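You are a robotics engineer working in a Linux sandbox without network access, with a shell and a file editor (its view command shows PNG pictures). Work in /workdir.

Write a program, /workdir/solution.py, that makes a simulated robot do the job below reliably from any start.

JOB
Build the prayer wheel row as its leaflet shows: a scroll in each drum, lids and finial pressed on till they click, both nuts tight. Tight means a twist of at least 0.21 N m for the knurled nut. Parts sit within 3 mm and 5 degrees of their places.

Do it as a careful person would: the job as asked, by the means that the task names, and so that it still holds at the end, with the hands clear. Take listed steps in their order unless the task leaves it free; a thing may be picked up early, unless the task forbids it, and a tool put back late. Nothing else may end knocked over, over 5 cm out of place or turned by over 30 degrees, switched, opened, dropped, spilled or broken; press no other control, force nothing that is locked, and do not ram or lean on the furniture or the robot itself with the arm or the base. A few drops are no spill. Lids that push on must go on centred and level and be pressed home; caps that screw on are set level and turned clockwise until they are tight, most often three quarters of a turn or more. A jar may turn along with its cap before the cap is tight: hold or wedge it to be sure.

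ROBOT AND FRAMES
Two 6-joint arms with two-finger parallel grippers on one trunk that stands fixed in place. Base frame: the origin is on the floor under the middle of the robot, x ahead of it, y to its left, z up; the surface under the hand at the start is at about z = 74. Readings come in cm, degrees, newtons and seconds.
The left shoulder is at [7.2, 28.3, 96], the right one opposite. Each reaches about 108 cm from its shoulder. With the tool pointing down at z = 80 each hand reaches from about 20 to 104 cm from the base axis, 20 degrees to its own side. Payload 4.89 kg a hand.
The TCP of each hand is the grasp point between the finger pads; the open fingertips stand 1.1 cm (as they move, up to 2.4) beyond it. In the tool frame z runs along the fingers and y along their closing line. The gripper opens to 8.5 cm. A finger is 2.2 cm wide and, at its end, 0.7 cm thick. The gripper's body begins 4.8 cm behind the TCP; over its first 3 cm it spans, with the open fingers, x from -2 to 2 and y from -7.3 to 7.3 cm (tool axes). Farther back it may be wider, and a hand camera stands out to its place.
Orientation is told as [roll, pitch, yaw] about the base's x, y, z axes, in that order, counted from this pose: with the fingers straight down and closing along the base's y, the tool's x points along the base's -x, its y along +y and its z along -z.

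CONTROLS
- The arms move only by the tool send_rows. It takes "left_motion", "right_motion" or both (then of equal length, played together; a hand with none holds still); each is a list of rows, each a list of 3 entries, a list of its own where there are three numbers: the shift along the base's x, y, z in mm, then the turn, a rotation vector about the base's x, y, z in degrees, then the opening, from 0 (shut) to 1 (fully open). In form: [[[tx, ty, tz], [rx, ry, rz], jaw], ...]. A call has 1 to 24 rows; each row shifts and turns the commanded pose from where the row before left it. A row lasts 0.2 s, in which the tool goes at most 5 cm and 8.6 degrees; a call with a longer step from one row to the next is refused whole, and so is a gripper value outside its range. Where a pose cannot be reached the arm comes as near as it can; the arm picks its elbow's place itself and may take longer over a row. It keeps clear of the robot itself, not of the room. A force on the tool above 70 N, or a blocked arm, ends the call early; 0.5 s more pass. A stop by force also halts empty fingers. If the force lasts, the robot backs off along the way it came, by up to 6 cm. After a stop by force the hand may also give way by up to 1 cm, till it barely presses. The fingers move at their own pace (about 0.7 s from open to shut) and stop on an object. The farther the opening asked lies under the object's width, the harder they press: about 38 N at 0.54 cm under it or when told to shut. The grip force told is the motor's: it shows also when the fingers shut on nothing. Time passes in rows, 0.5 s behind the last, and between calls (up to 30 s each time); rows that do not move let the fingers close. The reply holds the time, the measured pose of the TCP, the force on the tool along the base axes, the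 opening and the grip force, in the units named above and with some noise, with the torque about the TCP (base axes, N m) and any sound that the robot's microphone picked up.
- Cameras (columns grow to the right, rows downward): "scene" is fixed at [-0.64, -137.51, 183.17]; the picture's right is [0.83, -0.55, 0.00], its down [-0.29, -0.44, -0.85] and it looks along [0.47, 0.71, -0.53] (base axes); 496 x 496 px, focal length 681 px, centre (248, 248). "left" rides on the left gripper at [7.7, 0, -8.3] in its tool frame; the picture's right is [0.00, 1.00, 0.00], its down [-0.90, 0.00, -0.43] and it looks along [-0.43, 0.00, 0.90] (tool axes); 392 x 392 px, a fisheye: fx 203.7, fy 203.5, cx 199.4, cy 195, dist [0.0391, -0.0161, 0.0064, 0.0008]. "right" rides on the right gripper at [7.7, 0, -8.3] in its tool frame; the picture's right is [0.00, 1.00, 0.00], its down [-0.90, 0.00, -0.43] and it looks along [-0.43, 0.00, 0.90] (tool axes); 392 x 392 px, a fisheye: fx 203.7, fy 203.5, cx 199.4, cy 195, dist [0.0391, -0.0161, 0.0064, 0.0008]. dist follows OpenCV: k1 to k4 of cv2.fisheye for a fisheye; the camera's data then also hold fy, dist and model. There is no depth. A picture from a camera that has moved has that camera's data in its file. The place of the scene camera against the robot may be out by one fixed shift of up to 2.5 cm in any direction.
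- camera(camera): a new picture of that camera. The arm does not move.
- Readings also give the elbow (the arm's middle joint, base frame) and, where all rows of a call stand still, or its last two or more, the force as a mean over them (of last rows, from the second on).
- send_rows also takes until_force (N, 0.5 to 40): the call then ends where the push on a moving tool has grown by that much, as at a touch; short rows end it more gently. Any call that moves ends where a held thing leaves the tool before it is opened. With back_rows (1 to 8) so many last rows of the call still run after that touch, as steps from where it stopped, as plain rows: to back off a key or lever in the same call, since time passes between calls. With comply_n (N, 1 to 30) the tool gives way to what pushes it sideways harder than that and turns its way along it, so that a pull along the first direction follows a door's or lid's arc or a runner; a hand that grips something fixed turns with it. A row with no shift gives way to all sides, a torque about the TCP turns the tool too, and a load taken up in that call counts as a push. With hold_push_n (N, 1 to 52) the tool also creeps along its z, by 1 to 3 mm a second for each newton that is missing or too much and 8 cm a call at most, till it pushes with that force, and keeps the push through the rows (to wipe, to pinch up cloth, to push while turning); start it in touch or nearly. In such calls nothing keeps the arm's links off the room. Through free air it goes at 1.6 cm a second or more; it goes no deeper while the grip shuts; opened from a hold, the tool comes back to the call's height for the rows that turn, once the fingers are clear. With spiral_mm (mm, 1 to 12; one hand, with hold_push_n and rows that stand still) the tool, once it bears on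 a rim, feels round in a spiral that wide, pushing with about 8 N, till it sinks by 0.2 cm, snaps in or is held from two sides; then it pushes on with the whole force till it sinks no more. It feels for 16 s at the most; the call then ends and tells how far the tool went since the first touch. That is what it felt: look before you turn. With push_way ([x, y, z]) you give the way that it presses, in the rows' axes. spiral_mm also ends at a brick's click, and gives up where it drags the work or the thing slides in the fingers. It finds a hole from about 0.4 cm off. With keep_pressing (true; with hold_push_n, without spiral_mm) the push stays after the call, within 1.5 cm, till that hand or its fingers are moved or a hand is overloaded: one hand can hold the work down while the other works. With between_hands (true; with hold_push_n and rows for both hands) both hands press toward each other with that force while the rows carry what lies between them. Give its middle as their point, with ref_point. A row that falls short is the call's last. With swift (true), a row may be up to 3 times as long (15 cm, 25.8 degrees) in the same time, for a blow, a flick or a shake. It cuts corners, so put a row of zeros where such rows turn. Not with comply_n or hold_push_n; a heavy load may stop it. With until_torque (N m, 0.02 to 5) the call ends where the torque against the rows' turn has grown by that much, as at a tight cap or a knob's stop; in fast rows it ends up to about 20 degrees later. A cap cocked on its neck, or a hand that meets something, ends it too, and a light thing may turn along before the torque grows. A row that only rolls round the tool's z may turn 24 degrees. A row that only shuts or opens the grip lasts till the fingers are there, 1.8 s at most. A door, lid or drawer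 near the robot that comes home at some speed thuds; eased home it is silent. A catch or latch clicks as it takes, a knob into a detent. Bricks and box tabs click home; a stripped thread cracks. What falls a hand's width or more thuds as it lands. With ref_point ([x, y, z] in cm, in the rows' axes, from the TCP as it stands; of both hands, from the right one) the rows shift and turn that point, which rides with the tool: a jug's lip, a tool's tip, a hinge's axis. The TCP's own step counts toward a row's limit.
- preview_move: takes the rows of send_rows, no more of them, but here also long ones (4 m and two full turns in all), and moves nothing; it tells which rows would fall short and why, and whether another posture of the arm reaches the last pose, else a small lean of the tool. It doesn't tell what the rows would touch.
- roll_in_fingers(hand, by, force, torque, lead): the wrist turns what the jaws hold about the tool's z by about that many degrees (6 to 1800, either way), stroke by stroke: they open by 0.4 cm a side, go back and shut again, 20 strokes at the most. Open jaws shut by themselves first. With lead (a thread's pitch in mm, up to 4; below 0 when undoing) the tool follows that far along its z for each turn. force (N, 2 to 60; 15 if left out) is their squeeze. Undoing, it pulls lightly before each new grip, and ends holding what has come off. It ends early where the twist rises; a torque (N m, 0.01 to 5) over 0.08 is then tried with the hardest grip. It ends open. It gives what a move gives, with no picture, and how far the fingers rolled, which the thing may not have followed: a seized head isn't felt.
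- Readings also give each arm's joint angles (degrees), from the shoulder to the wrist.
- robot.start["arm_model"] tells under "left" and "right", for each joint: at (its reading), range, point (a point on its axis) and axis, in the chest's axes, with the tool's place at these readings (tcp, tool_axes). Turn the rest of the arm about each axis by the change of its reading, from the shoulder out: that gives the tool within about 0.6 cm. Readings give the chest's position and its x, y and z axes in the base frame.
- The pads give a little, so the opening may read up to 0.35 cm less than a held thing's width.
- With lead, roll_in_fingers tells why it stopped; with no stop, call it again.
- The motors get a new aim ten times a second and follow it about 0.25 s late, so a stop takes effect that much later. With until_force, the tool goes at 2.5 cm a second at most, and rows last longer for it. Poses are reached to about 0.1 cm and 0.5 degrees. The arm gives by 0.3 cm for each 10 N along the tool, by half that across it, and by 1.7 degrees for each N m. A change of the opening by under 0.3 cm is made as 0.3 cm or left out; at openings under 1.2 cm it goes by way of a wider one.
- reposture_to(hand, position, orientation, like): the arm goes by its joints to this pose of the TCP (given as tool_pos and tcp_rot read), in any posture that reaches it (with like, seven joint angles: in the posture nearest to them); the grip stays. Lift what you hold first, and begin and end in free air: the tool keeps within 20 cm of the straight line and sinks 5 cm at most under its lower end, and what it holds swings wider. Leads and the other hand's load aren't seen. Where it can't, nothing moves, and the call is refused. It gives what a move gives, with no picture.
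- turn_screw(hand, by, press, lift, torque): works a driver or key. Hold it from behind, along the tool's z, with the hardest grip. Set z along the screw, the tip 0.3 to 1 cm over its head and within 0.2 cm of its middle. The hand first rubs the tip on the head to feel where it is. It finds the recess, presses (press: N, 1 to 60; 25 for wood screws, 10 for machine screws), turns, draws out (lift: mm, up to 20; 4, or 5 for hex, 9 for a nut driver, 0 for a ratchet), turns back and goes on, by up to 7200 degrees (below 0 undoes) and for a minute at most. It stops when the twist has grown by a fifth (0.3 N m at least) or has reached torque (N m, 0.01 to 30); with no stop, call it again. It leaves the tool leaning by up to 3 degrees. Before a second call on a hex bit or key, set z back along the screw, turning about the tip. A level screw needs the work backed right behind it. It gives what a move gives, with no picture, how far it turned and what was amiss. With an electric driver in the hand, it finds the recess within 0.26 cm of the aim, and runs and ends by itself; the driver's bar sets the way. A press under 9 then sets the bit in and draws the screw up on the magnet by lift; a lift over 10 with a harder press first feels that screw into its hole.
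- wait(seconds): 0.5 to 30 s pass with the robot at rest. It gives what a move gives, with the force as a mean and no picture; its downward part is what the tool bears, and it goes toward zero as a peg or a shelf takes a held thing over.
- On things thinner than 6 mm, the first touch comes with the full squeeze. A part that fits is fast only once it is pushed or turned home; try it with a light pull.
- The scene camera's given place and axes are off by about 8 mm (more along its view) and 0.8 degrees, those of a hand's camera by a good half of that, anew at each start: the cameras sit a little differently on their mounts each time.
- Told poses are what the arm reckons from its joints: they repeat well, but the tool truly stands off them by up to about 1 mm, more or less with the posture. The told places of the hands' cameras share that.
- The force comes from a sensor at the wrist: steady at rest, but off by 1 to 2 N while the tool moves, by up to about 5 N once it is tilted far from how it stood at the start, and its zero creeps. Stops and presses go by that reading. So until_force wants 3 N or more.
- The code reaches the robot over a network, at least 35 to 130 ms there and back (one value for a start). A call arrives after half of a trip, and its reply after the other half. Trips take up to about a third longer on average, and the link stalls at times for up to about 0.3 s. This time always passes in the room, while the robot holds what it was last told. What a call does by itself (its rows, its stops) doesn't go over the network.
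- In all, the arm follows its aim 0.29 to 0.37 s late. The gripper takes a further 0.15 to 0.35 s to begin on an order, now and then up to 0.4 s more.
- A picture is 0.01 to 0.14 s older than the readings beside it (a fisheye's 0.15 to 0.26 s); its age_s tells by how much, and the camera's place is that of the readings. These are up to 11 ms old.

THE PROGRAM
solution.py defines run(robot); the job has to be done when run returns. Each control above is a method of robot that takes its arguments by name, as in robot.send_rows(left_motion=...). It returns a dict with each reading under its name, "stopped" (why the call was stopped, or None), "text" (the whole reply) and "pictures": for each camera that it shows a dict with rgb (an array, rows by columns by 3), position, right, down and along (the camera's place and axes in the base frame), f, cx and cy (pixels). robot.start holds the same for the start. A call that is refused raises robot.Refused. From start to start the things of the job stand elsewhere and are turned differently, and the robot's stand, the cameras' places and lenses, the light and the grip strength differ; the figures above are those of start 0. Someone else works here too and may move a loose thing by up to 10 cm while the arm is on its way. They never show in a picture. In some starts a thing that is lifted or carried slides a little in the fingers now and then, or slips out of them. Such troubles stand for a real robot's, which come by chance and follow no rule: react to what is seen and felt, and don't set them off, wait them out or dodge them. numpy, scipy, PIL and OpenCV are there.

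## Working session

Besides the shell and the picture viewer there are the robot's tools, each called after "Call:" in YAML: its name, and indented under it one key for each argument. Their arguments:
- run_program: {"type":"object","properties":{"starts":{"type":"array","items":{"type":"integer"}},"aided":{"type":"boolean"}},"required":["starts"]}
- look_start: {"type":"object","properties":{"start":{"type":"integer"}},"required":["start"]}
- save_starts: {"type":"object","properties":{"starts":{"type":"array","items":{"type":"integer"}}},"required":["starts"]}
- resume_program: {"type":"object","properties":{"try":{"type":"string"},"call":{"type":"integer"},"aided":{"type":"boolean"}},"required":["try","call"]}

Start 0 reads:
time: 0.0
left_tool_pos: [60.63, 33.48, 104.79]
left_tcp_rot: [0.0, 0.0, 0.0]
left_ft_force: [0.0, 0.0, 0.0]
left_wrist_torque: [0.0, 0.0, 0.0]
left_opening: 8.51
left_grip_force: 0.1
left_joint angles: [-5.2, 7.5, 0.0, 96.0, 103.4, 90.0, -5.2]
left_elbow: [11.61, 41.8, 138.1]
right_tool_pos: [60.84, -27.74, 106.06]
right_tcp_rot: [-0.1, 0.0, -0.1]
right_ft_force: [0.0, 0.0, 0.0]
right_wrist_torque: [0.0, 0.0, 0.0]
right_opening: 8.51
right_grip_force: 0.0
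right_joint angles: [0.9, 9.0, 0.0, 92.4, 101.3, 90.1, 1.0]
right_elbow: [12.59, -41.21, 138.01]
chest position: [-0.02, -0.01, 95.99]
chest axes: [[1.0, 0.0, 0.0], [0.0, 1.0, 0.0], [0.0, 0.0, 1.0]]
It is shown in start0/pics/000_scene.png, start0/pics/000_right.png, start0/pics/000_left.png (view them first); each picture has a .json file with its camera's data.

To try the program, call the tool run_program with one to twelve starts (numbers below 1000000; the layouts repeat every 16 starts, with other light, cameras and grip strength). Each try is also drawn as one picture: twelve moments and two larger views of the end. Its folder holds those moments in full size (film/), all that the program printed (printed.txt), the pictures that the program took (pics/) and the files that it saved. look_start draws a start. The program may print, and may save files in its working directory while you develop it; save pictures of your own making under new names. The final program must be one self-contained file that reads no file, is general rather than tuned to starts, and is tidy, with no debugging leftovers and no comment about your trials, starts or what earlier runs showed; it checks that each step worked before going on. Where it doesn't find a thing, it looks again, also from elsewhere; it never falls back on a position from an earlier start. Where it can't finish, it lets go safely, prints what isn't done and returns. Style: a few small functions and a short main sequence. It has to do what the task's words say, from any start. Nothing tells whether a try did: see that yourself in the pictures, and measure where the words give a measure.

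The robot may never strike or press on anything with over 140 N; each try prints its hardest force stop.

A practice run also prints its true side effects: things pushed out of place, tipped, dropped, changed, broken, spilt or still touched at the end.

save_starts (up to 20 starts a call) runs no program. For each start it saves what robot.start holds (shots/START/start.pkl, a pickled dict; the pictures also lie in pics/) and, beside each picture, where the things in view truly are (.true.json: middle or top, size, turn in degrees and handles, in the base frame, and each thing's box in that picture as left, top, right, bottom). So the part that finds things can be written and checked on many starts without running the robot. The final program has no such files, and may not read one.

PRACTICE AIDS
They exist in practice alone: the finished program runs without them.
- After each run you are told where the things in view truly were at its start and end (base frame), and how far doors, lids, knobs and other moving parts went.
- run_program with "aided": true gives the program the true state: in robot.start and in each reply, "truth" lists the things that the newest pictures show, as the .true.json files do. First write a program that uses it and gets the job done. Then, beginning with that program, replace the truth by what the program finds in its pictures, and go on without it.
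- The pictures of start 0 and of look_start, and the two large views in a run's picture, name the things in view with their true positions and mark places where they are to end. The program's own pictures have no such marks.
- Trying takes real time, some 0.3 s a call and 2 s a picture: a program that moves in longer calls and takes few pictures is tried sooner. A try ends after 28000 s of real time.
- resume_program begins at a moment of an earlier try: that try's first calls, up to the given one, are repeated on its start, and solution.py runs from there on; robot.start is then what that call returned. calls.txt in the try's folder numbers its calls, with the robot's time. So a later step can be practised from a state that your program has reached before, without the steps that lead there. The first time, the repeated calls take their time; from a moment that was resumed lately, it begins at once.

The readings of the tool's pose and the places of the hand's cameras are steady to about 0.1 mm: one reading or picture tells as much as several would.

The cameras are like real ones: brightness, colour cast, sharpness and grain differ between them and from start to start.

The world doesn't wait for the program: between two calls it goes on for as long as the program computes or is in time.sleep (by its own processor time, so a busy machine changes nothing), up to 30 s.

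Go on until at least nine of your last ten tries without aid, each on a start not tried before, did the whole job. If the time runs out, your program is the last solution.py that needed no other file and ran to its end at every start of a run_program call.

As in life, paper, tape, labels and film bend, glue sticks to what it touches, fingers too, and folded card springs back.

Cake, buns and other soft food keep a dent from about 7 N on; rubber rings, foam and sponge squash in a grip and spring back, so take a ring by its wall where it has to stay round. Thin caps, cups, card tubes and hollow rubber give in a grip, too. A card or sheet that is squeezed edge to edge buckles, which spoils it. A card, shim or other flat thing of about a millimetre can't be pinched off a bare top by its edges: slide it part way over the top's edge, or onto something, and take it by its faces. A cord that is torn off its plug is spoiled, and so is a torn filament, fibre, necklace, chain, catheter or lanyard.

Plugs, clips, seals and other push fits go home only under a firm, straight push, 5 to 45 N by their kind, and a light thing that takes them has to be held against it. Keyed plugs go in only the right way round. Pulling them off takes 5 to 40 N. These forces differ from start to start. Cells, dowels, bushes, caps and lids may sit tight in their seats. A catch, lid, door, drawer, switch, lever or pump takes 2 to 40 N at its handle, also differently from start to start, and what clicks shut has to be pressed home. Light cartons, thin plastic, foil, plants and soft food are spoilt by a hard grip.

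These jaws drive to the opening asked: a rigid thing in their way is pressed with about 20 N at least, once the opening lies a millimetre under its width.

```bash
cd /workdir; ls -laR . | head -50; cat start0/pics/*.json; nproc; free -g
```

```text
.:
total 16
drwxr-xr-x  4 agent agent 4096 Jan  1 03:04 .
drwxr-xr-x 22 root  root  4096 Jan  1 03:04 ..
drwxr-xr-x  2 agent agent 4096 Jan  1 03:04 pics
drwxr-xr-x  3 agent agent 4096 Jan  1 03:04 start0

./pics:
total 8
drwxr-xr-x 2 agent agent 4096 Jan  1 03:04 .
drwxr-xr-x 4 agent agent 4096 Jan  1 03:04 ..

./start0:
total 12
drwxr-xr-x 3 agent agent 4096 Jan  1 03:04 .
drwxr-xr-x 4 agent agent 4096 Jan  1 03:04 ..
drwxr-xr-x 2 agent agent 4096 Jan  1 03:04 pics

./start0/pics:
total 856
drwxr-xr-x 2 agent agent   4096 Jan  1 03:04 .
drwxr-xr-x 3 agent agent   4096 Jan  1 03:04 ..
-rw-r--r-- 1 agent agent    265 Jan  1  1970 000_left.json
-rw-r--r-- 1 agent agent 212067 Jan  1  1970 000_left.png
-rw-r--r-- 1 agent agent    270 Jan  1  1970 000_right.json
-rw-r--r-- 1 agent agent 229999 Jan  1  1970 000_right.png
-rw-r--r-- 1 agent agent    198 Jan  1  1970 000_scene.json
-rw-r--r-- 1 agent agent 407650 Jan  1  1970 000_scene.png
{"position": [52.87, 33.51, 113.12], "right": [0.0006, 1.0, 0.0004], "down": [0.9028, -0.0007, 0.43], "along": [0.43, 0.0001, -0.9028], "f": 203.7, "cx": 199.4, "cy": 195.0, "fy": 203.5, "dist": [0.0391, -0.0161, 0.0064, 0.0008], "model": "fisheye", "age_s": 0.214}{"position": [53.13, -27.78, 114.36], "right": [0.0014, 1.0, -0.0002], "down": [0.903, -0.0012, 0.4298], "along": [0.4298, -0.0008, -0.903], "f": 203.7, "cx": 199.4, "cy": 195.0, "fy": 203.5, "dist": [0.0391, -0.0161, 0.0064, 0.0008], "model": "fisheye", "age_s": 0.256}{"position": [-0.64, -137.51, 183.17], "right": [0.8327, -0.5537, 0.0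], "down": [-0.2931, -0.4408, -0.8484], "along": [0.4698, 0.7065, -0.5293], "f": 681.4, "cx": 248.0, "cy": 248.0, "age_s": 0.046}2
               total        used        free      shared  buff/cache   available
Mem:               3           0           3           0           0           3
Swap:              0           0           0
```

View /workdir/start0/pics/000_scene.png

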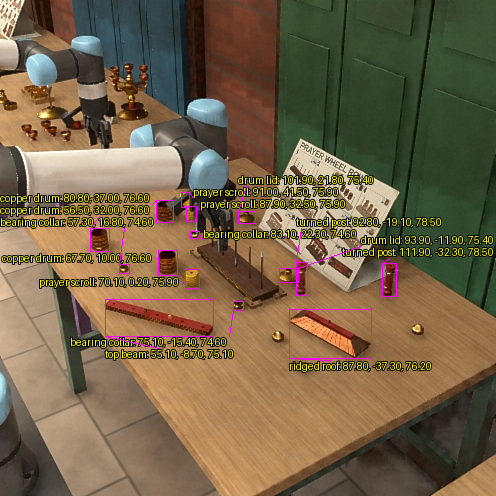

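View /workdir/start0/pics/000_right.png

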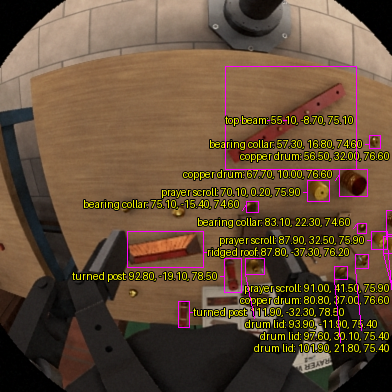

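View /workdir/start0/pics/000_left.png

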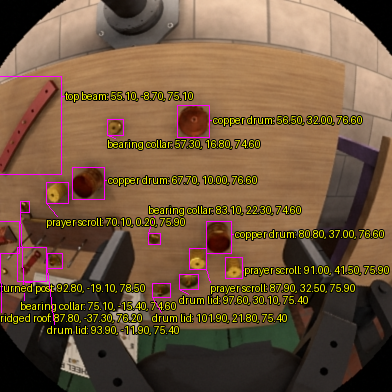

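Call:
save_starts:
  starts: [0,1,2,3,4,5,6,7,8,9,10,11,12,13,14,15]

```text
shots/0: start.pkl, pics/000_scene.true.json, pics/000_right.true.json, pics/000_left.true.json
shots/1: start.pkl, pics/000_scene.true.json, pics/000_right.true.json, pics/000_left.true.json
shots/2: start.pkl, pics/000_scene.true.json, pics/000_right.true.json, pics/000_left.true.json
shots/3: start.pkl, pics/000_scene.true.json, pics/000_right.true.json, pics/000_left.true.json
shots/4: start.pkl, pics/000_scene.true.json, pics/000_right.true.json, pics/000_left.true.json
shots/5: start.pkl, pics/000_scene.true.json, pics/000_right.true.json, pics/000_left.true.json
shots/6: start.pkl, pics/000_scene.true.json, pics/000_right.true.json, pics/000_left.true.json
shots/7: start.pkl, pics/000_scene.true.json, pics/000_right.true.json, pics/000_left.true.json
shots/8: start.pkl, pics/000_scene.true.json, pics/000_right.true.json, pics/000_left.true.json
shots/9: start.pkl, pics/000_scene.true.json, pics/000_right.true.json, pics/000_left.true.json
shots/10: start.pkl, pics/000_scene.true.json, pics/000_right.true.json, pics/000_left.true.json
shots/11: start.pkl, pics/000_scene.true.json, pics/000_right.true.json, pics/000_left.true.json
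shots/12: start.pkl, pics/000_scene.true.json, pics/000_right.true.json, pics/000_left.true.json
shots/13: start.pkl, pics/000_scene.true.json, pics/000_right.true.json, pics/000_left.true.json
shots/14: start.pkl, pics/000_scene.true.json, pics/000_right.true.json, pics/000_left.true.json
shots/15: start.pkl, pics/000_scene.true.json, pics/000_right.true.json, pics/000_left.true.json
```

Call:
look_start:
  start: 1

```text
time: 0.0
left_tool_pos: [61.21, 21.08, 100.3]
left_tcp_rot: [0.0, 0.1, 0.0]
left_ft_force: [0.0, 0.0, 0.0]
left_wrist_torque: [0.0, 0.0, 0.0]
left_opening: 8.53
left_grip_force: 0.0
left_joint angles: [7.7, 14.2, 0.0, 94.6, 108.8, 90.0, 7.7]
left_elbow: [16.31, 39.89, 137.19]
right_tool_pos: [57.49, -30.92, 98.57]
right_tcp_rot: [0.0, 0.0, 0.0]
right_ft_force: [0.0, 0.0, 0.0]
right_wrist_torque: [0.0, 0.0, 0.0]
right_opening: 8.53
right_grip_force: 0.0
right_joint angles: [-2.6, 6.6, 0.0, 106.6, 113.2, 90.0, -2.6]
right_elbow: [10.9, -41.51, 138.18]
chest position: [0.02, 0.01, 95.99]
chest axes: [[1.0, 0.0004, 0.0], [-0.0004, 1.0, 0.0], [0.0, 0.0, 1.0]]
pictures: runs/002_start1/pics/000_scene.png, runs/002_start1/pics/000_right.png, runs/002_start1/pics/000_left.png
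```

```bash
cd /workdir; ls shots/0 shots/0/pics; cat shots/0/pics/000_scene.true.json; echo; python3 -c "
import pickle
s=pickle.load(open('shots/0/start.pkl','rb'))
for k,v in s.items():
    if k=='pictures':
        for c,p in v.items(): print(c,{a:(b if a!='rgb' else b.shape) for a,b in p.items()})
    else: print(k,repr(v))
"
```

```text
shots/0:
pics
start.pkl

shots/0/pics:
000_left.json
000_left.png
000_left.true.json
000_right.json
000_right.png
000_right.true.json
000_scene.json
000_scene.png
000_scene.true.json
{"time_s": 0.0, "things": [{"name": "bearing collar", "centre": [83.1, 22.3, 74.6], "size": [2.8, 2.8, 1.2], "yaw": 90.0, "tilt": 0, "foot_top_z": [74.0, 75.2], "box": [190, 231, 199, 238]}, {"name": "copper drum", "centre": [67.7, 10.0, 76.6], "size": [5.2, 5.2, 5.2], "yaw": -173.0, "tilt": 0, "foot_top_z": [74.0, 79.2], "box": [158, 250, 177, 275]}, {"name": "prayer scroll", "centre": [70.1, 0.2, 75.9], "size": [3.7, 3.7, 3.8], "yaw": 171.0, "tilt": 0, "foot_top_z": [74.0, 77.8], "box": [185, 269, 199, 288]}, {"name": "bearing collar", "centre": [57.3, 16.8, 74.6], "size": [2.8, 2.8, 1.2], "yaw": 70.0, "tilt": 0, "foot_top_z": [74.0, 75.2], "box": [119, 264, 129, 273]}, {"name": "copper drum", "centre": [56.5, 32.0, 76.6], "size": [5.2, 5.2, 5.2], "yaw": -101.0, "tilt": 0, "foot_top_z": [74.0, 79.2], "box": [90, 228, 109, 251]}, {"name": "prayer scroll", "centre": [87.9, 32.5, 75.9], "size": [3.7, 3.7, 3.8], "yaw": -80.0, "tilt": 0, "foot_top_z": [74.0, 77.8], "box": [186, 206, 196, 221]}, {"name": "bearing collar", "centre": [75.1, -15.4, 74.6], "size": [2.8, 2.8, 1.2], "yaw": -49.0, "tilt": 0, "foot_top_z": [74.0, 75.2], "box": [233, 301, 243, 310]}, {"name": "copper drum", "centre": [80.8, 37.0, 76.6], "size": [5.2, 5.2, 5.2], "yaw": 82.0, "tilt":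 0, "foot_top_z": [74.0, 79.2], "box": [156, 200, 173, 222]}, {"name": "prayer scroll", "centre": [91.0, 41.5, 75.9], "size": [3.7, 3.7, 3.8], "yaw": 57.0, "tilt": 0, "foot_top_z": [74.0, 77.8], "box": [181, 192, 189, 207]}, {"name": "turned post", "centre": [111.9, -32.3, 78.5], "size": [2.7, 2.7, 9.0], "yaw": 88.0, "tilt": 0, "foot_top_z": [74.0, 83.0], "box": [382, 263, 396, 296]}, {"name": "turned post", "centre": [92.8, -19.1, 78.5], "size": [2.7, 2.7, 9.0], "yaw": -159.0, "tilt": 0, "foot_top_z": [74.0, 83.0], "box": [296, 262, 307, 295]}, {"name": "top beam", "centre": [55.1, -8.7, 75.1], "size": [29.6, 2.8, 2.2], "yaw": 125.0, "tilt": 0, "foot_top_z": [74.0, 76.2], "box": [105, 299, 213, 336]}, {"name": "ridged roof", "centre": [87.8, -37.3, 76.2], "size": [20.6, 6.6, 4.4], "yaw": -76.0, "tilt": 0, "foot_top_z": [74.0, 78.4], "box": [289, 309, 371, 358]}, {"name": "drum lid", "centre": [93.9, -11.9, 75.4], "size": [5.4, 5.4, 2.8], "yaw": 76.0, "tilt": 0, "foot_top_z": [74.0, 76.8], "box": [279, 268, 298, 282]}, {"name": "drum lid", "centre": [97.6, 30.1, 75.4], "size": [5.4, 5.4, 2.8], "yaw": -1.0, "tilt": 0, "foot_top_z": [74.0, 76.8]}, {"name": "drum lid", "centre": [101.9, 21.8, 75.4], "size": [5.4, 5.4, 2.8], "yaw": -168.0, "tilt": 0, "foot_top_z": [74.0, 76.8], "box": [238, 211, 255, 223]}]}
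stopped None
text 'time: 0.0\nleft_tool_pos: [60.63, 33.48, 104.79]\nleft_tcp_rot: [0.0, 0.0, 0.0]\nleft_ft_force: [0.0, 0.0, 0.0]\nleft_wrist_torque: [0.0, 0.0, 0.0]\nleft_opening: 8.51\nleft_grip_force: 0.1\nleft_joint angles: [-5.2, 7.5, 0.0, 96.0, 103.4, 90.0, -5.2]\nleft_elbow: [11.61, 41.8, 138.1]\nright_tool_pos: [60.84, -27.74, 106.06]\nright_tcp_rot: [-0.1, 0.0, -0.1]\nright_ft_force: [0.0, 0.0, 0.0]\nright_wrist_torque: [0.0, 0.0, 0.0]\nright_opening: 8.51\nright_grip_force: 0.0\nright_joint angles: [0.9, 9.0, 0.0, 92.4, 101.3, 90.1, 1.0]\nright_elbow: [12.59, -41.21, 138.01]\nchest position: [-0.02, -0.01, 95.99]\nchest axes: [[1.0, 0.0, 0.0], [0.0, 1.0, 0.0], [0.0, 0.0, 1.0]]'
time 0.0
left_tool_pos [60.63, 33.48, 104.79]
left_tcp_rot [0.0, 0.0, 0.0]
left_ft_force [0.0, 0.0, 0.0]
left_wrist_torque [0.0, 0.0, 0.0]
left_opening 8.51
left_grip_force 0.1
left_joint angles [-5.2, 7.5, 0.0, 96.0, 103.4, 90.0, -5.2]
left_elbow [11.61, 41.8, 138.1]
right_tool_pos [60.84, -27.74, 106.06]
right_tcp_rot [-0.1, 0.0, -0.1]
right_ft_force [0.0, 0.0, 0.0]
right_wrist_torque [0.0, 0.0, 0.0]
right_opening 8.51
right_grip_force 0.0
right_joint angles [0.9, 9.0, 0.0, 92.4, 101.3, 90.1, 1.0]
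right_elbow [12.59, -41.21, 138.01]
chest position [-0.02, -0.01, 95.99]
chest axes [[1.0, 0.0, 0.0], [0.0, 1.0, 0.0], [0.0, 0.0, 1.0]]
scene {'position': array([  -0.64, -137.51,  183.17]), 'right': array([ 0.8327, -0.5537,  0.    ]), 'down': array([-0.2931, -0.4408, -0.8484]), 'along': array([ 0.4698,  0.7065, -0.5293]), 'f': 681.4, 'cx': 248.0, 'cy': 248.0, 'age_s': 0.046, 'rgb': (496, 496, 3)}
right {'position': array([ 53.13, -27.78, 114.36]), 'right': array([ 1.4e-03,  1.0e+00, -2.0e-04]), 'down': array([ 0.903 , -0.0012,  0.4298]), 'along': array([ 4.298e-01, -8.000e-04, -9.030e-01]), 'f': 203.7, 'cx': 199.4, 'cy': 195.0, 'fy': 203.5, 'dist': array([ 0.0391, -0.0161,  0.0064,  0.0008]), 'model': 'fisheye', 'age_s': 0.256, 'rgb': (392, 392, 3)}
left {'position': array([ 52.87,  33.51, 113.12]), 'right': array([6.e-04, 1.e+00, 4.e-04]), 'down': array([ 9.028e-01, -7.000e-04,  4.300e-01]), 'along': array([ 4.300e-01,  1.000e-04, -9.028e-01]), 'f': 203.7, 'cx': 199.4, 'cy': 195.0, 'fy': 203.5, 'dist': array([ 0.0391, -0.0161,  0.0064,  0.0008]), 'model': 'fisheye', 'age_s': 0.214, 'rgb': (392, 392, 3)}
arm_model {'left': {'at': [-5.16, 7.46, 0.0, 96.0, 103.44, 89.97, -5.19], 'range': [[-170.0, 170.0], [-95.0, 112.0], [0.0, 0.0], [2.0, 164.0], [-66.0, 273.0], [-170.0, 170.0], [-175.0, 175.0]], 'point': [[6.0, 42.0, 0.0], [7.24, 28.26, 0.0], [7.24, 28.26, 0.0], [11.56, 41.8, 42.14], [49.53, 45.23, 33.02], [50.67, 32.58, 33.02], [60.62, 33.47, 23.01]], 'axis': [[0.0, 0.0, -1.0], [-0.0899, 0.9959, 0.0], [0.0, 0.0, 0.0], [-0.0899, 0.9959, 0.0], [0.0899, -0.9959, 0.0], [0.9959, 0.0899, -0.0004], [0.0003, 0.0005, 1.0]], 'slides': [False, False, False, False, False, False, False], 'tcp': [60.62, 33.47, 8.81], 'tool_axes': [[-1.0, 0.0006, 0.0003], [0.0006, 1.0, -0.0005], [-0.0003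, -0.0005, -1.0]]}, 'right': {'at': [0.95, 8.97, 0.0, 92.38, 101.32, 90.06, 1.01], 'range': [[-170.0, 170.0], [-95.0, 112.0], [0.0, 0.0], [2.0, 164.0], [-66.0, 273.0], [-170.0, 170.0], [-175.0, 175.0]], 'point': [[6.0, -42.0, 0.0], [5.77, -28.2, 0.0], [5.77, -28.2, 0.0], [12.62, -41.19, 41.98], [51.05, -40.56, 34.26], [50.84, -27.86, 34.26], [60.83, -27.7, 24.25]], 'axis': [[0.0, 0.0, 1.0], [-0.0165, 0.9999, 0.0], [0.0, 0.0, 0.0], [-0.0165, 0.9999, 0.0], [0.0165, -0.9999, 0.0], [-0.9999, -0.0165, 0.0007], [-0.0007, -0.0011, -1.0]], 'slides': [False, False, False, False, False, False, False], 'tcp': [60.82, -27.72, 10.05], 'tool_axes': [[-1.0, 0.0011, 0.0007], [0.0011, 1.0, -0.0011], [-0.0007, -0.0011, -1.0]]}}
```

View /workdir/runs/002_start1/pics/000_scene.png

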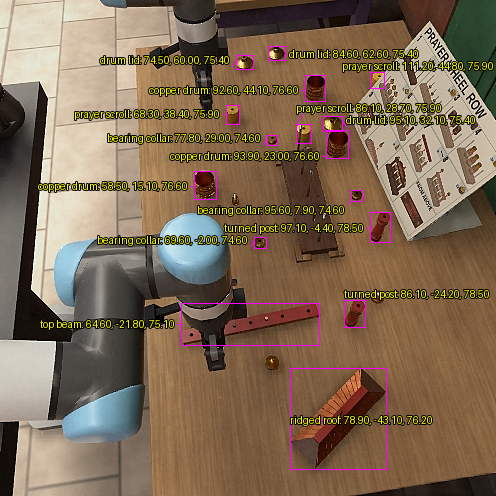

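```bash
cd /workdir; python3 -c "
import pickle,json,glob
from PIL import Image
import numpy as np
for i in range(16):
    s=pickle.load(open(f'shots/{i}/start.pkl','rb'))
    names={}
    for c in ['scene','left','right']:
        t=json.load(open(f'shots/{i}/pics/000_{c}.true.json'))
        for th in t['things']:
            names[(th['name'],tuple(th.get('centre',th.get('top',[]))))]=th
    print('START',i,s['left_tool_pos'],s['right_tool_pos'],s['pictures']['scene']['position'], s['pictures']['scene']['f'],s['pictures']['left']['f'])
    for k in sorted(names): print('   ',k,names[k].get('size'),names[k].get('yaw'),names[k].get('tilt'),[x for x in names[k] if x not in ('name','centre','size','yaw','tilt','foot_top_z','box')])
" > /tmp/all.txt; head -90 /tmp/all.txt; grep START /tmp/all.txt; grep -v START /tmp/all.txt | cut -d"'" -f2 | sort | uniq -c
python3 -c "
import pickle
from PIL import Image
import numpy as np
for g in range(4):
    W=Image.new('RGB',(1984//2*1+0,992))
    W=Image.new('RGB',(992,992))
    for j in range(4):
        s=pickle.load(open(f'shots/{g*4+j}/start.pkl','rb'))
        W.paste(Image.fromarray(s['pictures']['scene']['rgb']),((j%2)*496,(j//2)*496))
    W.resize((1488,1488),Image.LANCZOS).save(f'/tmp/scenes{g}.png')
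"
```

```text
START 0 [60.63, 33.48, 104.79] [60.84, -27.74, 106.06] [  -0.64 -137.51  183.17] 681.4 203.7
    ('bearing collar', (57.3, 16.8, 74.6)) [2.8, 2.8, 1.2] 70.0 0 []
    ('bearing collar', (75.1, -15.4, 74.6)) [2.8, 2.8, 1.2] -49.0 0 []
    ('bearing collar', (83.1, 22.3, 74.6)) [2.8, 2.8, 1.2] 90.0 0 []
    ('copper drum', (56.5, 32.0, 76.6)) [5.2, 5.2, 5.2] -101.0 0 []
    ('copper drum', (67.7, 10.0, 76.6)) [5.2, 5.2, 5.2] -173.0 0 []
    ('copper drum', (80.8, 37.0, 76.6)) [5.2, 5.2, 5.2] 82.0 0 []
    ('drum lid', (93.9, -11.9, 75.4)) [5.4, 5.4, 2.8] 76.0 0 []
    ('drum lid', (97.6, 30.1, 75.4)) [5.4, 5.4, 2.8] -1.0 0 []
    ('drum lid', (101.9, 21.8, 75.4)) [5.4, 5.4, 2.8] -168.0 0 []
    ('prayer scroll', (70.1, 0.2, 75.9)) [3.7, 3.7, 3.8] 171.0 0 []
    ('prayer scroll', (87.9, 32.5, 75.9)) [3.7, 3.7, 3.8] -80.0 0 []
    ('prayer scroll', (91.0, 41.5, 75.9)) [3.7, 3.7, 3.8] 57.0 0 []
    ('ridged roof', (87.8, -37.3, 76.2)) [20.6, 6.6, 4.4] -76.0 0 []
    ('top beam', (55.1, -8.7, 75.1)) [29.6, 2.8, 2.2] 125.0 0 []
    ('turned post', (92.8, -19.1, 78.5)) [2.7, 2.7, 9.0] -159.0 0 []
    ('turned post', (111.9, -32.3, 78.5)) [2.7, 2.7, 9.0] 88.0 0 []
START 1 [61.21, 21.08, 100.3] [57.49, -30.92, 98.57] [ 59.21 -56.95 173.2 ] 474.0 203.7
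    ('bearing collar', (69.6, -2.0, 74.6)) [2.8, 2.8, 1.2] 88.0 0 []
    ('bearing collar', (77.8, 29.0, 74.6)) [2.8, 2.8, 1.2] -3.0 0 []
    ('bearing collar', (95.6, 7.9, 74.6)) [2.8, 2.8, 1.2] -105.0 0 []
    ('copper drum', (58.5, 15.1, 76.6)) [5.2, 5.2, 5.2] 49.0 0 []
    ('copper drum', (92.6, 44.1, 76.6)) [5.2, 5.2, 5.2] -102.0 0 []
    ('copper drum', (93.9, 23.0, 76.6)) [5.2, 5.2, 5.2] -116.0 0 []
    ('drum lid', (74.5, 60.0, 75.4)) [5.4, 5.4, 2.8] 80.0 0 []
    ('drum lid', (84.6, 62.6, 75.4)) [5.4, 5.4, 2.8] 54.0 0 []
    ('drum lid', (95.1, 32.1, 75.4)) [5.4, 5.4, 2.8] 70.0 0 []
    ('prayer scroll', (68.3, 38.4, 75.9)) [3.7, 3.7, 3.8] -170.0 0 []
    ('prayer scroll', (86.1, 28.7, 75.9)) [3.7, 3.7, 3.8] -153.0 0 []
    ('prayer scroll', (111.2, 44.8, 75.9)) [3.7, 3.7, 3.8] 100.0 0 []
    ('ridged roof', (78.9, -43.1, 76.2)) [20.6, 6.6, 4.4] -145.0 0 []
    ('top beam', (64.6, -21.8, 75.1)) [29.6, 2.8, 2.2] -176.0 0 []
    ('turned post', (86.1, -24.2, 78.5)) [2.7, 2.7, 9.0] -112.0 0 []
    ('turned post', (97.1, -4.4, 78.5)) [2.7, 2.7, 9.0] -26.0 0 []
START 2 [61.68, 35.75, 98.34] [55.75, -23.29, 101.95] [ 25.84 -56.65 201.54] 622.4 203.7
    ('bearing collar', (63.4, 5.1, 74.6)) [2.8, 2.8, 1.2] 156.0 0 []
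    ('bearing collar', (66.7, 14.5, 74.6)) [2.8, 2.8, 1.2] 179.0 0 []
    ('bearing collar', (74.8, 21.9, 74.6)) [2.8, 2.8, 1.2] 42.0 0 []
    ('copper drum', (61.4, 58.1, 76.6)) [5.2, 5.2, 5.2] 133.0 0 []
    ('copper drum', (63.5, 27.2, 76.6)) [5.2, 5.2, 5.2] 102.0 0 []
    ('copper drum', (90.0, 57.7, 76.6)) [5.2, 5.2, 5.2] -87.0 0 []
    ('drum lid', (67.3, 49.0, 75.4)) [5.4, 5.4, 2.8] 54.0 0 []
    ('drum lid', (79.9, 60.2, 75.4)) [5.4, 5.4, 2.8] -68.0 0 []
    ('drum lid', (83.2, 34.3, 75.4)) [5.4, 5.4, 2.8] -60.0 0 []
    ('prayer scroll', (71.2, 37.2, 75.9)) [3.7, 3.7, 3.8] -79.0 0 []
    ('prayer scroll', (90.1, 48.2, 75.9)) [3.7, 3.7, 3.8] 159.0 0 []
    ('prayer scroll', (94.0, 30.7, 75.9)) [3.7, 3.7, 3.8] -84.0 0 []
    ('ridged roof', (82.4, -22.0, 76.2)) [20.6, 6.6, 4.4] -75.0 0 []
    ('top beam', (69.0, -23.1, 75.1)) [29.6, 2.8, 2.2] -93.0 0 []
    ('turned post', (94.2, -24.6, 78.5)) [2.7, 2.7, 9.0] 43.0 0 []
    ('turned post', (96.6, 8.0, 78.5)) [2.7, 2.7, 9.0] 168.0 0 []
START 3 [53.68, 16.01, 108.08] [52.32, -20.17, 109.05] [ 48.96 -63.81 163.71] 609.9 203.7
    ('bearing collar', (65.6, -25.4, 74.6)) [2.8, 2.8, 1.2] 13.0 0 []
    ('bearing collar', (66.9, -17.0, 74.6)) [2.8, 2.8, 1.2] 152.0 0 []
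    ('bearing collar', (67.2, -7.8, 74.6)) [2.8, 2.8, 1.2] 152.0 0 []
    ('copper drum', (63.1, 21.0, 76.6)) [5.2, 5.2, 5.2] -73.0 0 []
    ('copper drum', (91.9, 44.2, 76.6)) [5.2, 5.2, 5.2] 95.0 0 []
    ('copper drum', (92.2, 17.0, 76.6)) [5.2, 5.2, 5.2] -155.0 0 []
    ('drum lid', (68.9, 1.0, 75.4)) [5.4, 5.4, 2.8] -135.0 0 []
    ('drum lid', (78.1, 22.3, 75.4)) [5.4, 5.4, 2.8] 72.0 0 []
    ('drum lid', (80.9, 37.4, 75.4)) [5.4, 5.4, 2.8] -176.0 0 []
    ('prayer scroll', (65.1, 34.5, 75.9)) [3.7, 3.7, 3.8] 147.0 0 []
    ('prayer scroll', (93.3, 27.5, 75.9)) [3.7, 3.7, 3.8] 14.0 0 []
    ('prayer scroll', (93.5, 7.1, 75.9)) [3.7, 3.7, 3.8] -44.0 0 []
    ('ridged roof', (87.6, -30.0, 76.2)) [20.6, 6.6, 4.4] -86.0 0 []
    ('top beam', (100.3, -30.7, 75.1)) [29.6, 2.8, 2.2] -87.0 0 []
    ('turned post', (59.6, -30.5, 78.5)) [2.7, 2.7, 9.0] -151.0 0 []
    ('turned post', (65.4, -30.3, 78.5)) [2.7, 2.7, 9.0] -175.0 0 []
START 4 [58.6, 21.18, 106.45] [56.72, -35.42, 103.89] [   6.76 -114.1   215.21] 681.4 203.7
    ('bearing collar', (58.7, 11.0, 74.6)) [2.8, 2.8, 1.2] -63.0 0 []
    ('bearing collar', (89.3, -35.7, 74.6)) [2.8, 2.8, 1.2] 144.0 0 []
    ('bearing collar', (97.9, -17.4, 74.6)) [2.8, 2.8, 1.2] 171.0 0 []
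    ('copper drum', (55.8, 23.7, 76.6)) [5.2, 5.2, 5.2] 104.0 0 []
    ('copper drum', (65.9, -8.5, 76.6)) [5.2, 5.2, 5.2] -154.0 0 []
    ('copper drum', (72.2, 12.8, 76.6)) [5.2, 5.2, 5.2] -154.0 0 []
    ('drum lid', (75.5, 28.2, 75.4)) [5.4, 5.4, 2.8] 180.0 0 []
    ('drum lid', (93.7, 35.7, 75.4)) [5.4, 5.4, 2.8] -69.0 0 []
    ('drum lid', (95.3, 15.0, 75.4)) [5.4, 5.4, 2.8] 138.0 0 []
    ('prayer scroll', (75.1, 21.1, 75.9)) [3.7, 3.7, 3.8] -42.0 0 []
    ('prayer scroll', (88.7, 24.7, 75.9)) [3.7, 3.7, 3.8] 16.0 0 []
    ('prayer scroll', (93.3, 0.3, 75.9)) [3.7, 3.7, 3.8] 56.0 0 []
    ('ridged roof', (80.1, -34.6, 76.2)) [20.6, 6.6, 4.4] -90.0 0 []
    ('top beam', (70.5, -34.8, 75.1)) [29.6, 2.8, 2.2] -91.0 0 []
    ('turned post', (60.4, -33.0, 78.5)) [2.7, 2.7, 9.0] 174.0 0 []
    ('turned post', (73.8, -15.6, 78.5)) [2.7, 2.7, 9.0] 114.0 0 []
START 5 [60.95, 35.03, 107.79] [54.31, -14.13, 106.81] [ 63.68  93.54 151.58] 459.7 203.7
    ('bearing collar', (66.1, 22.2, 74.6)) [2.8, 2.8, 1.2] 152.0 0 []
    ('bearing collar', (72.4, 30.0, 74.6)) [2.8, 2.8, 1.2] 60.0 0 []
    ('bearing collar', (74.4, -5.9, 74.6)) [2.8, 2.8, 1.2] -2.0 0 []
    ('copper drum', (53.9, 29.0, 76.6)) [5.2, 5.2, 5.2] -21.0 0 []
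START 0 [60.63, 33.48, 104.79] [60.84, -27.74, 106.06] [  -0.64 -137.51  183.17] 681.4 203.7
START 1 [61.21, 21.08, 100.3] [57.49, -30.92, 98.57] [ 59.21 -56.95 173.2 ] 474.0 203.7
START 2 [61.68, 35.75, 98.34] [55.75, -23.29, 101.95] [ 25.84 -56.65 201.54] 622.4 203.7
START 3 [53.68, 16.01, 108.08] [52.32, -20.17, 109.05] [ 48.96 -63.81 163.71] 609.9 203.7
START 4 [58.6, 21.18, 106.45] [56.72, -35.42, 103.89] [   6.76 -114.1   215.21] 681.4 203.7
START 5 [60.95, 35.03, 107.79] [54.31, -14.13, 106.81] [ 63.68  93.54 151.58] 459.7 203.7
START 6 [54.91, 11.14, 104.4] [50.51, -24.25, 109.17] [ 42.35 -79.47 157.93] 549.2 203.7
START 7 [54.46, 27.3, 102.01] [59.78, -16.22, 101.38] [ 33.58  79.24 195.09] 649.7 203.7
START 8 [54.15, 29.17, 101.02] [63.74, -20.15, 106.3] [  47.22 -106.99  167.59] 681.4 203.7
START 9 [61.62, 8.8, 103.82] [69.05, -35.63, 107.21] [ 33.55 -81.79 199.7 ] 555.6 203.7
START 10 [57.14, 16.72, 99.45] [66.79, -30.21, 107.02] [ 57.37   9.67 186.59] 477.3 203.7
START 11 [70.42, 39.23, 103.01] [59.17, -29.61, 102.89] [ 65.85 -78.26 139.11] 437.8 203.7
START 12 [52.92, 18.51, 104.66] [62.69, -34.0, 106.58] [ 33.87  81.35 196.13] 614.1 203.7
START 13 [61.19, 22.02, 108.5] [58.36, -21.47, 102.07] [ 61.35  82.92 141.37] 492.6 203.7
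START 14 [67.65, 30.5, 102.74] [62.24, -17.77, 103.6] [ 24.92 130.27 208.55] 681.4 203.7
START 15 [55.97, -3.09, 101.85] [37.78, -50.93, 101.95] [  -6.87 -136.78  157.43] 603.0 203.7
     48 bearing collar
     48 copper drum
     48 drum lid
     48 prayer scroll
     16 ridged roof
     16 top beam
     32 turned post
```

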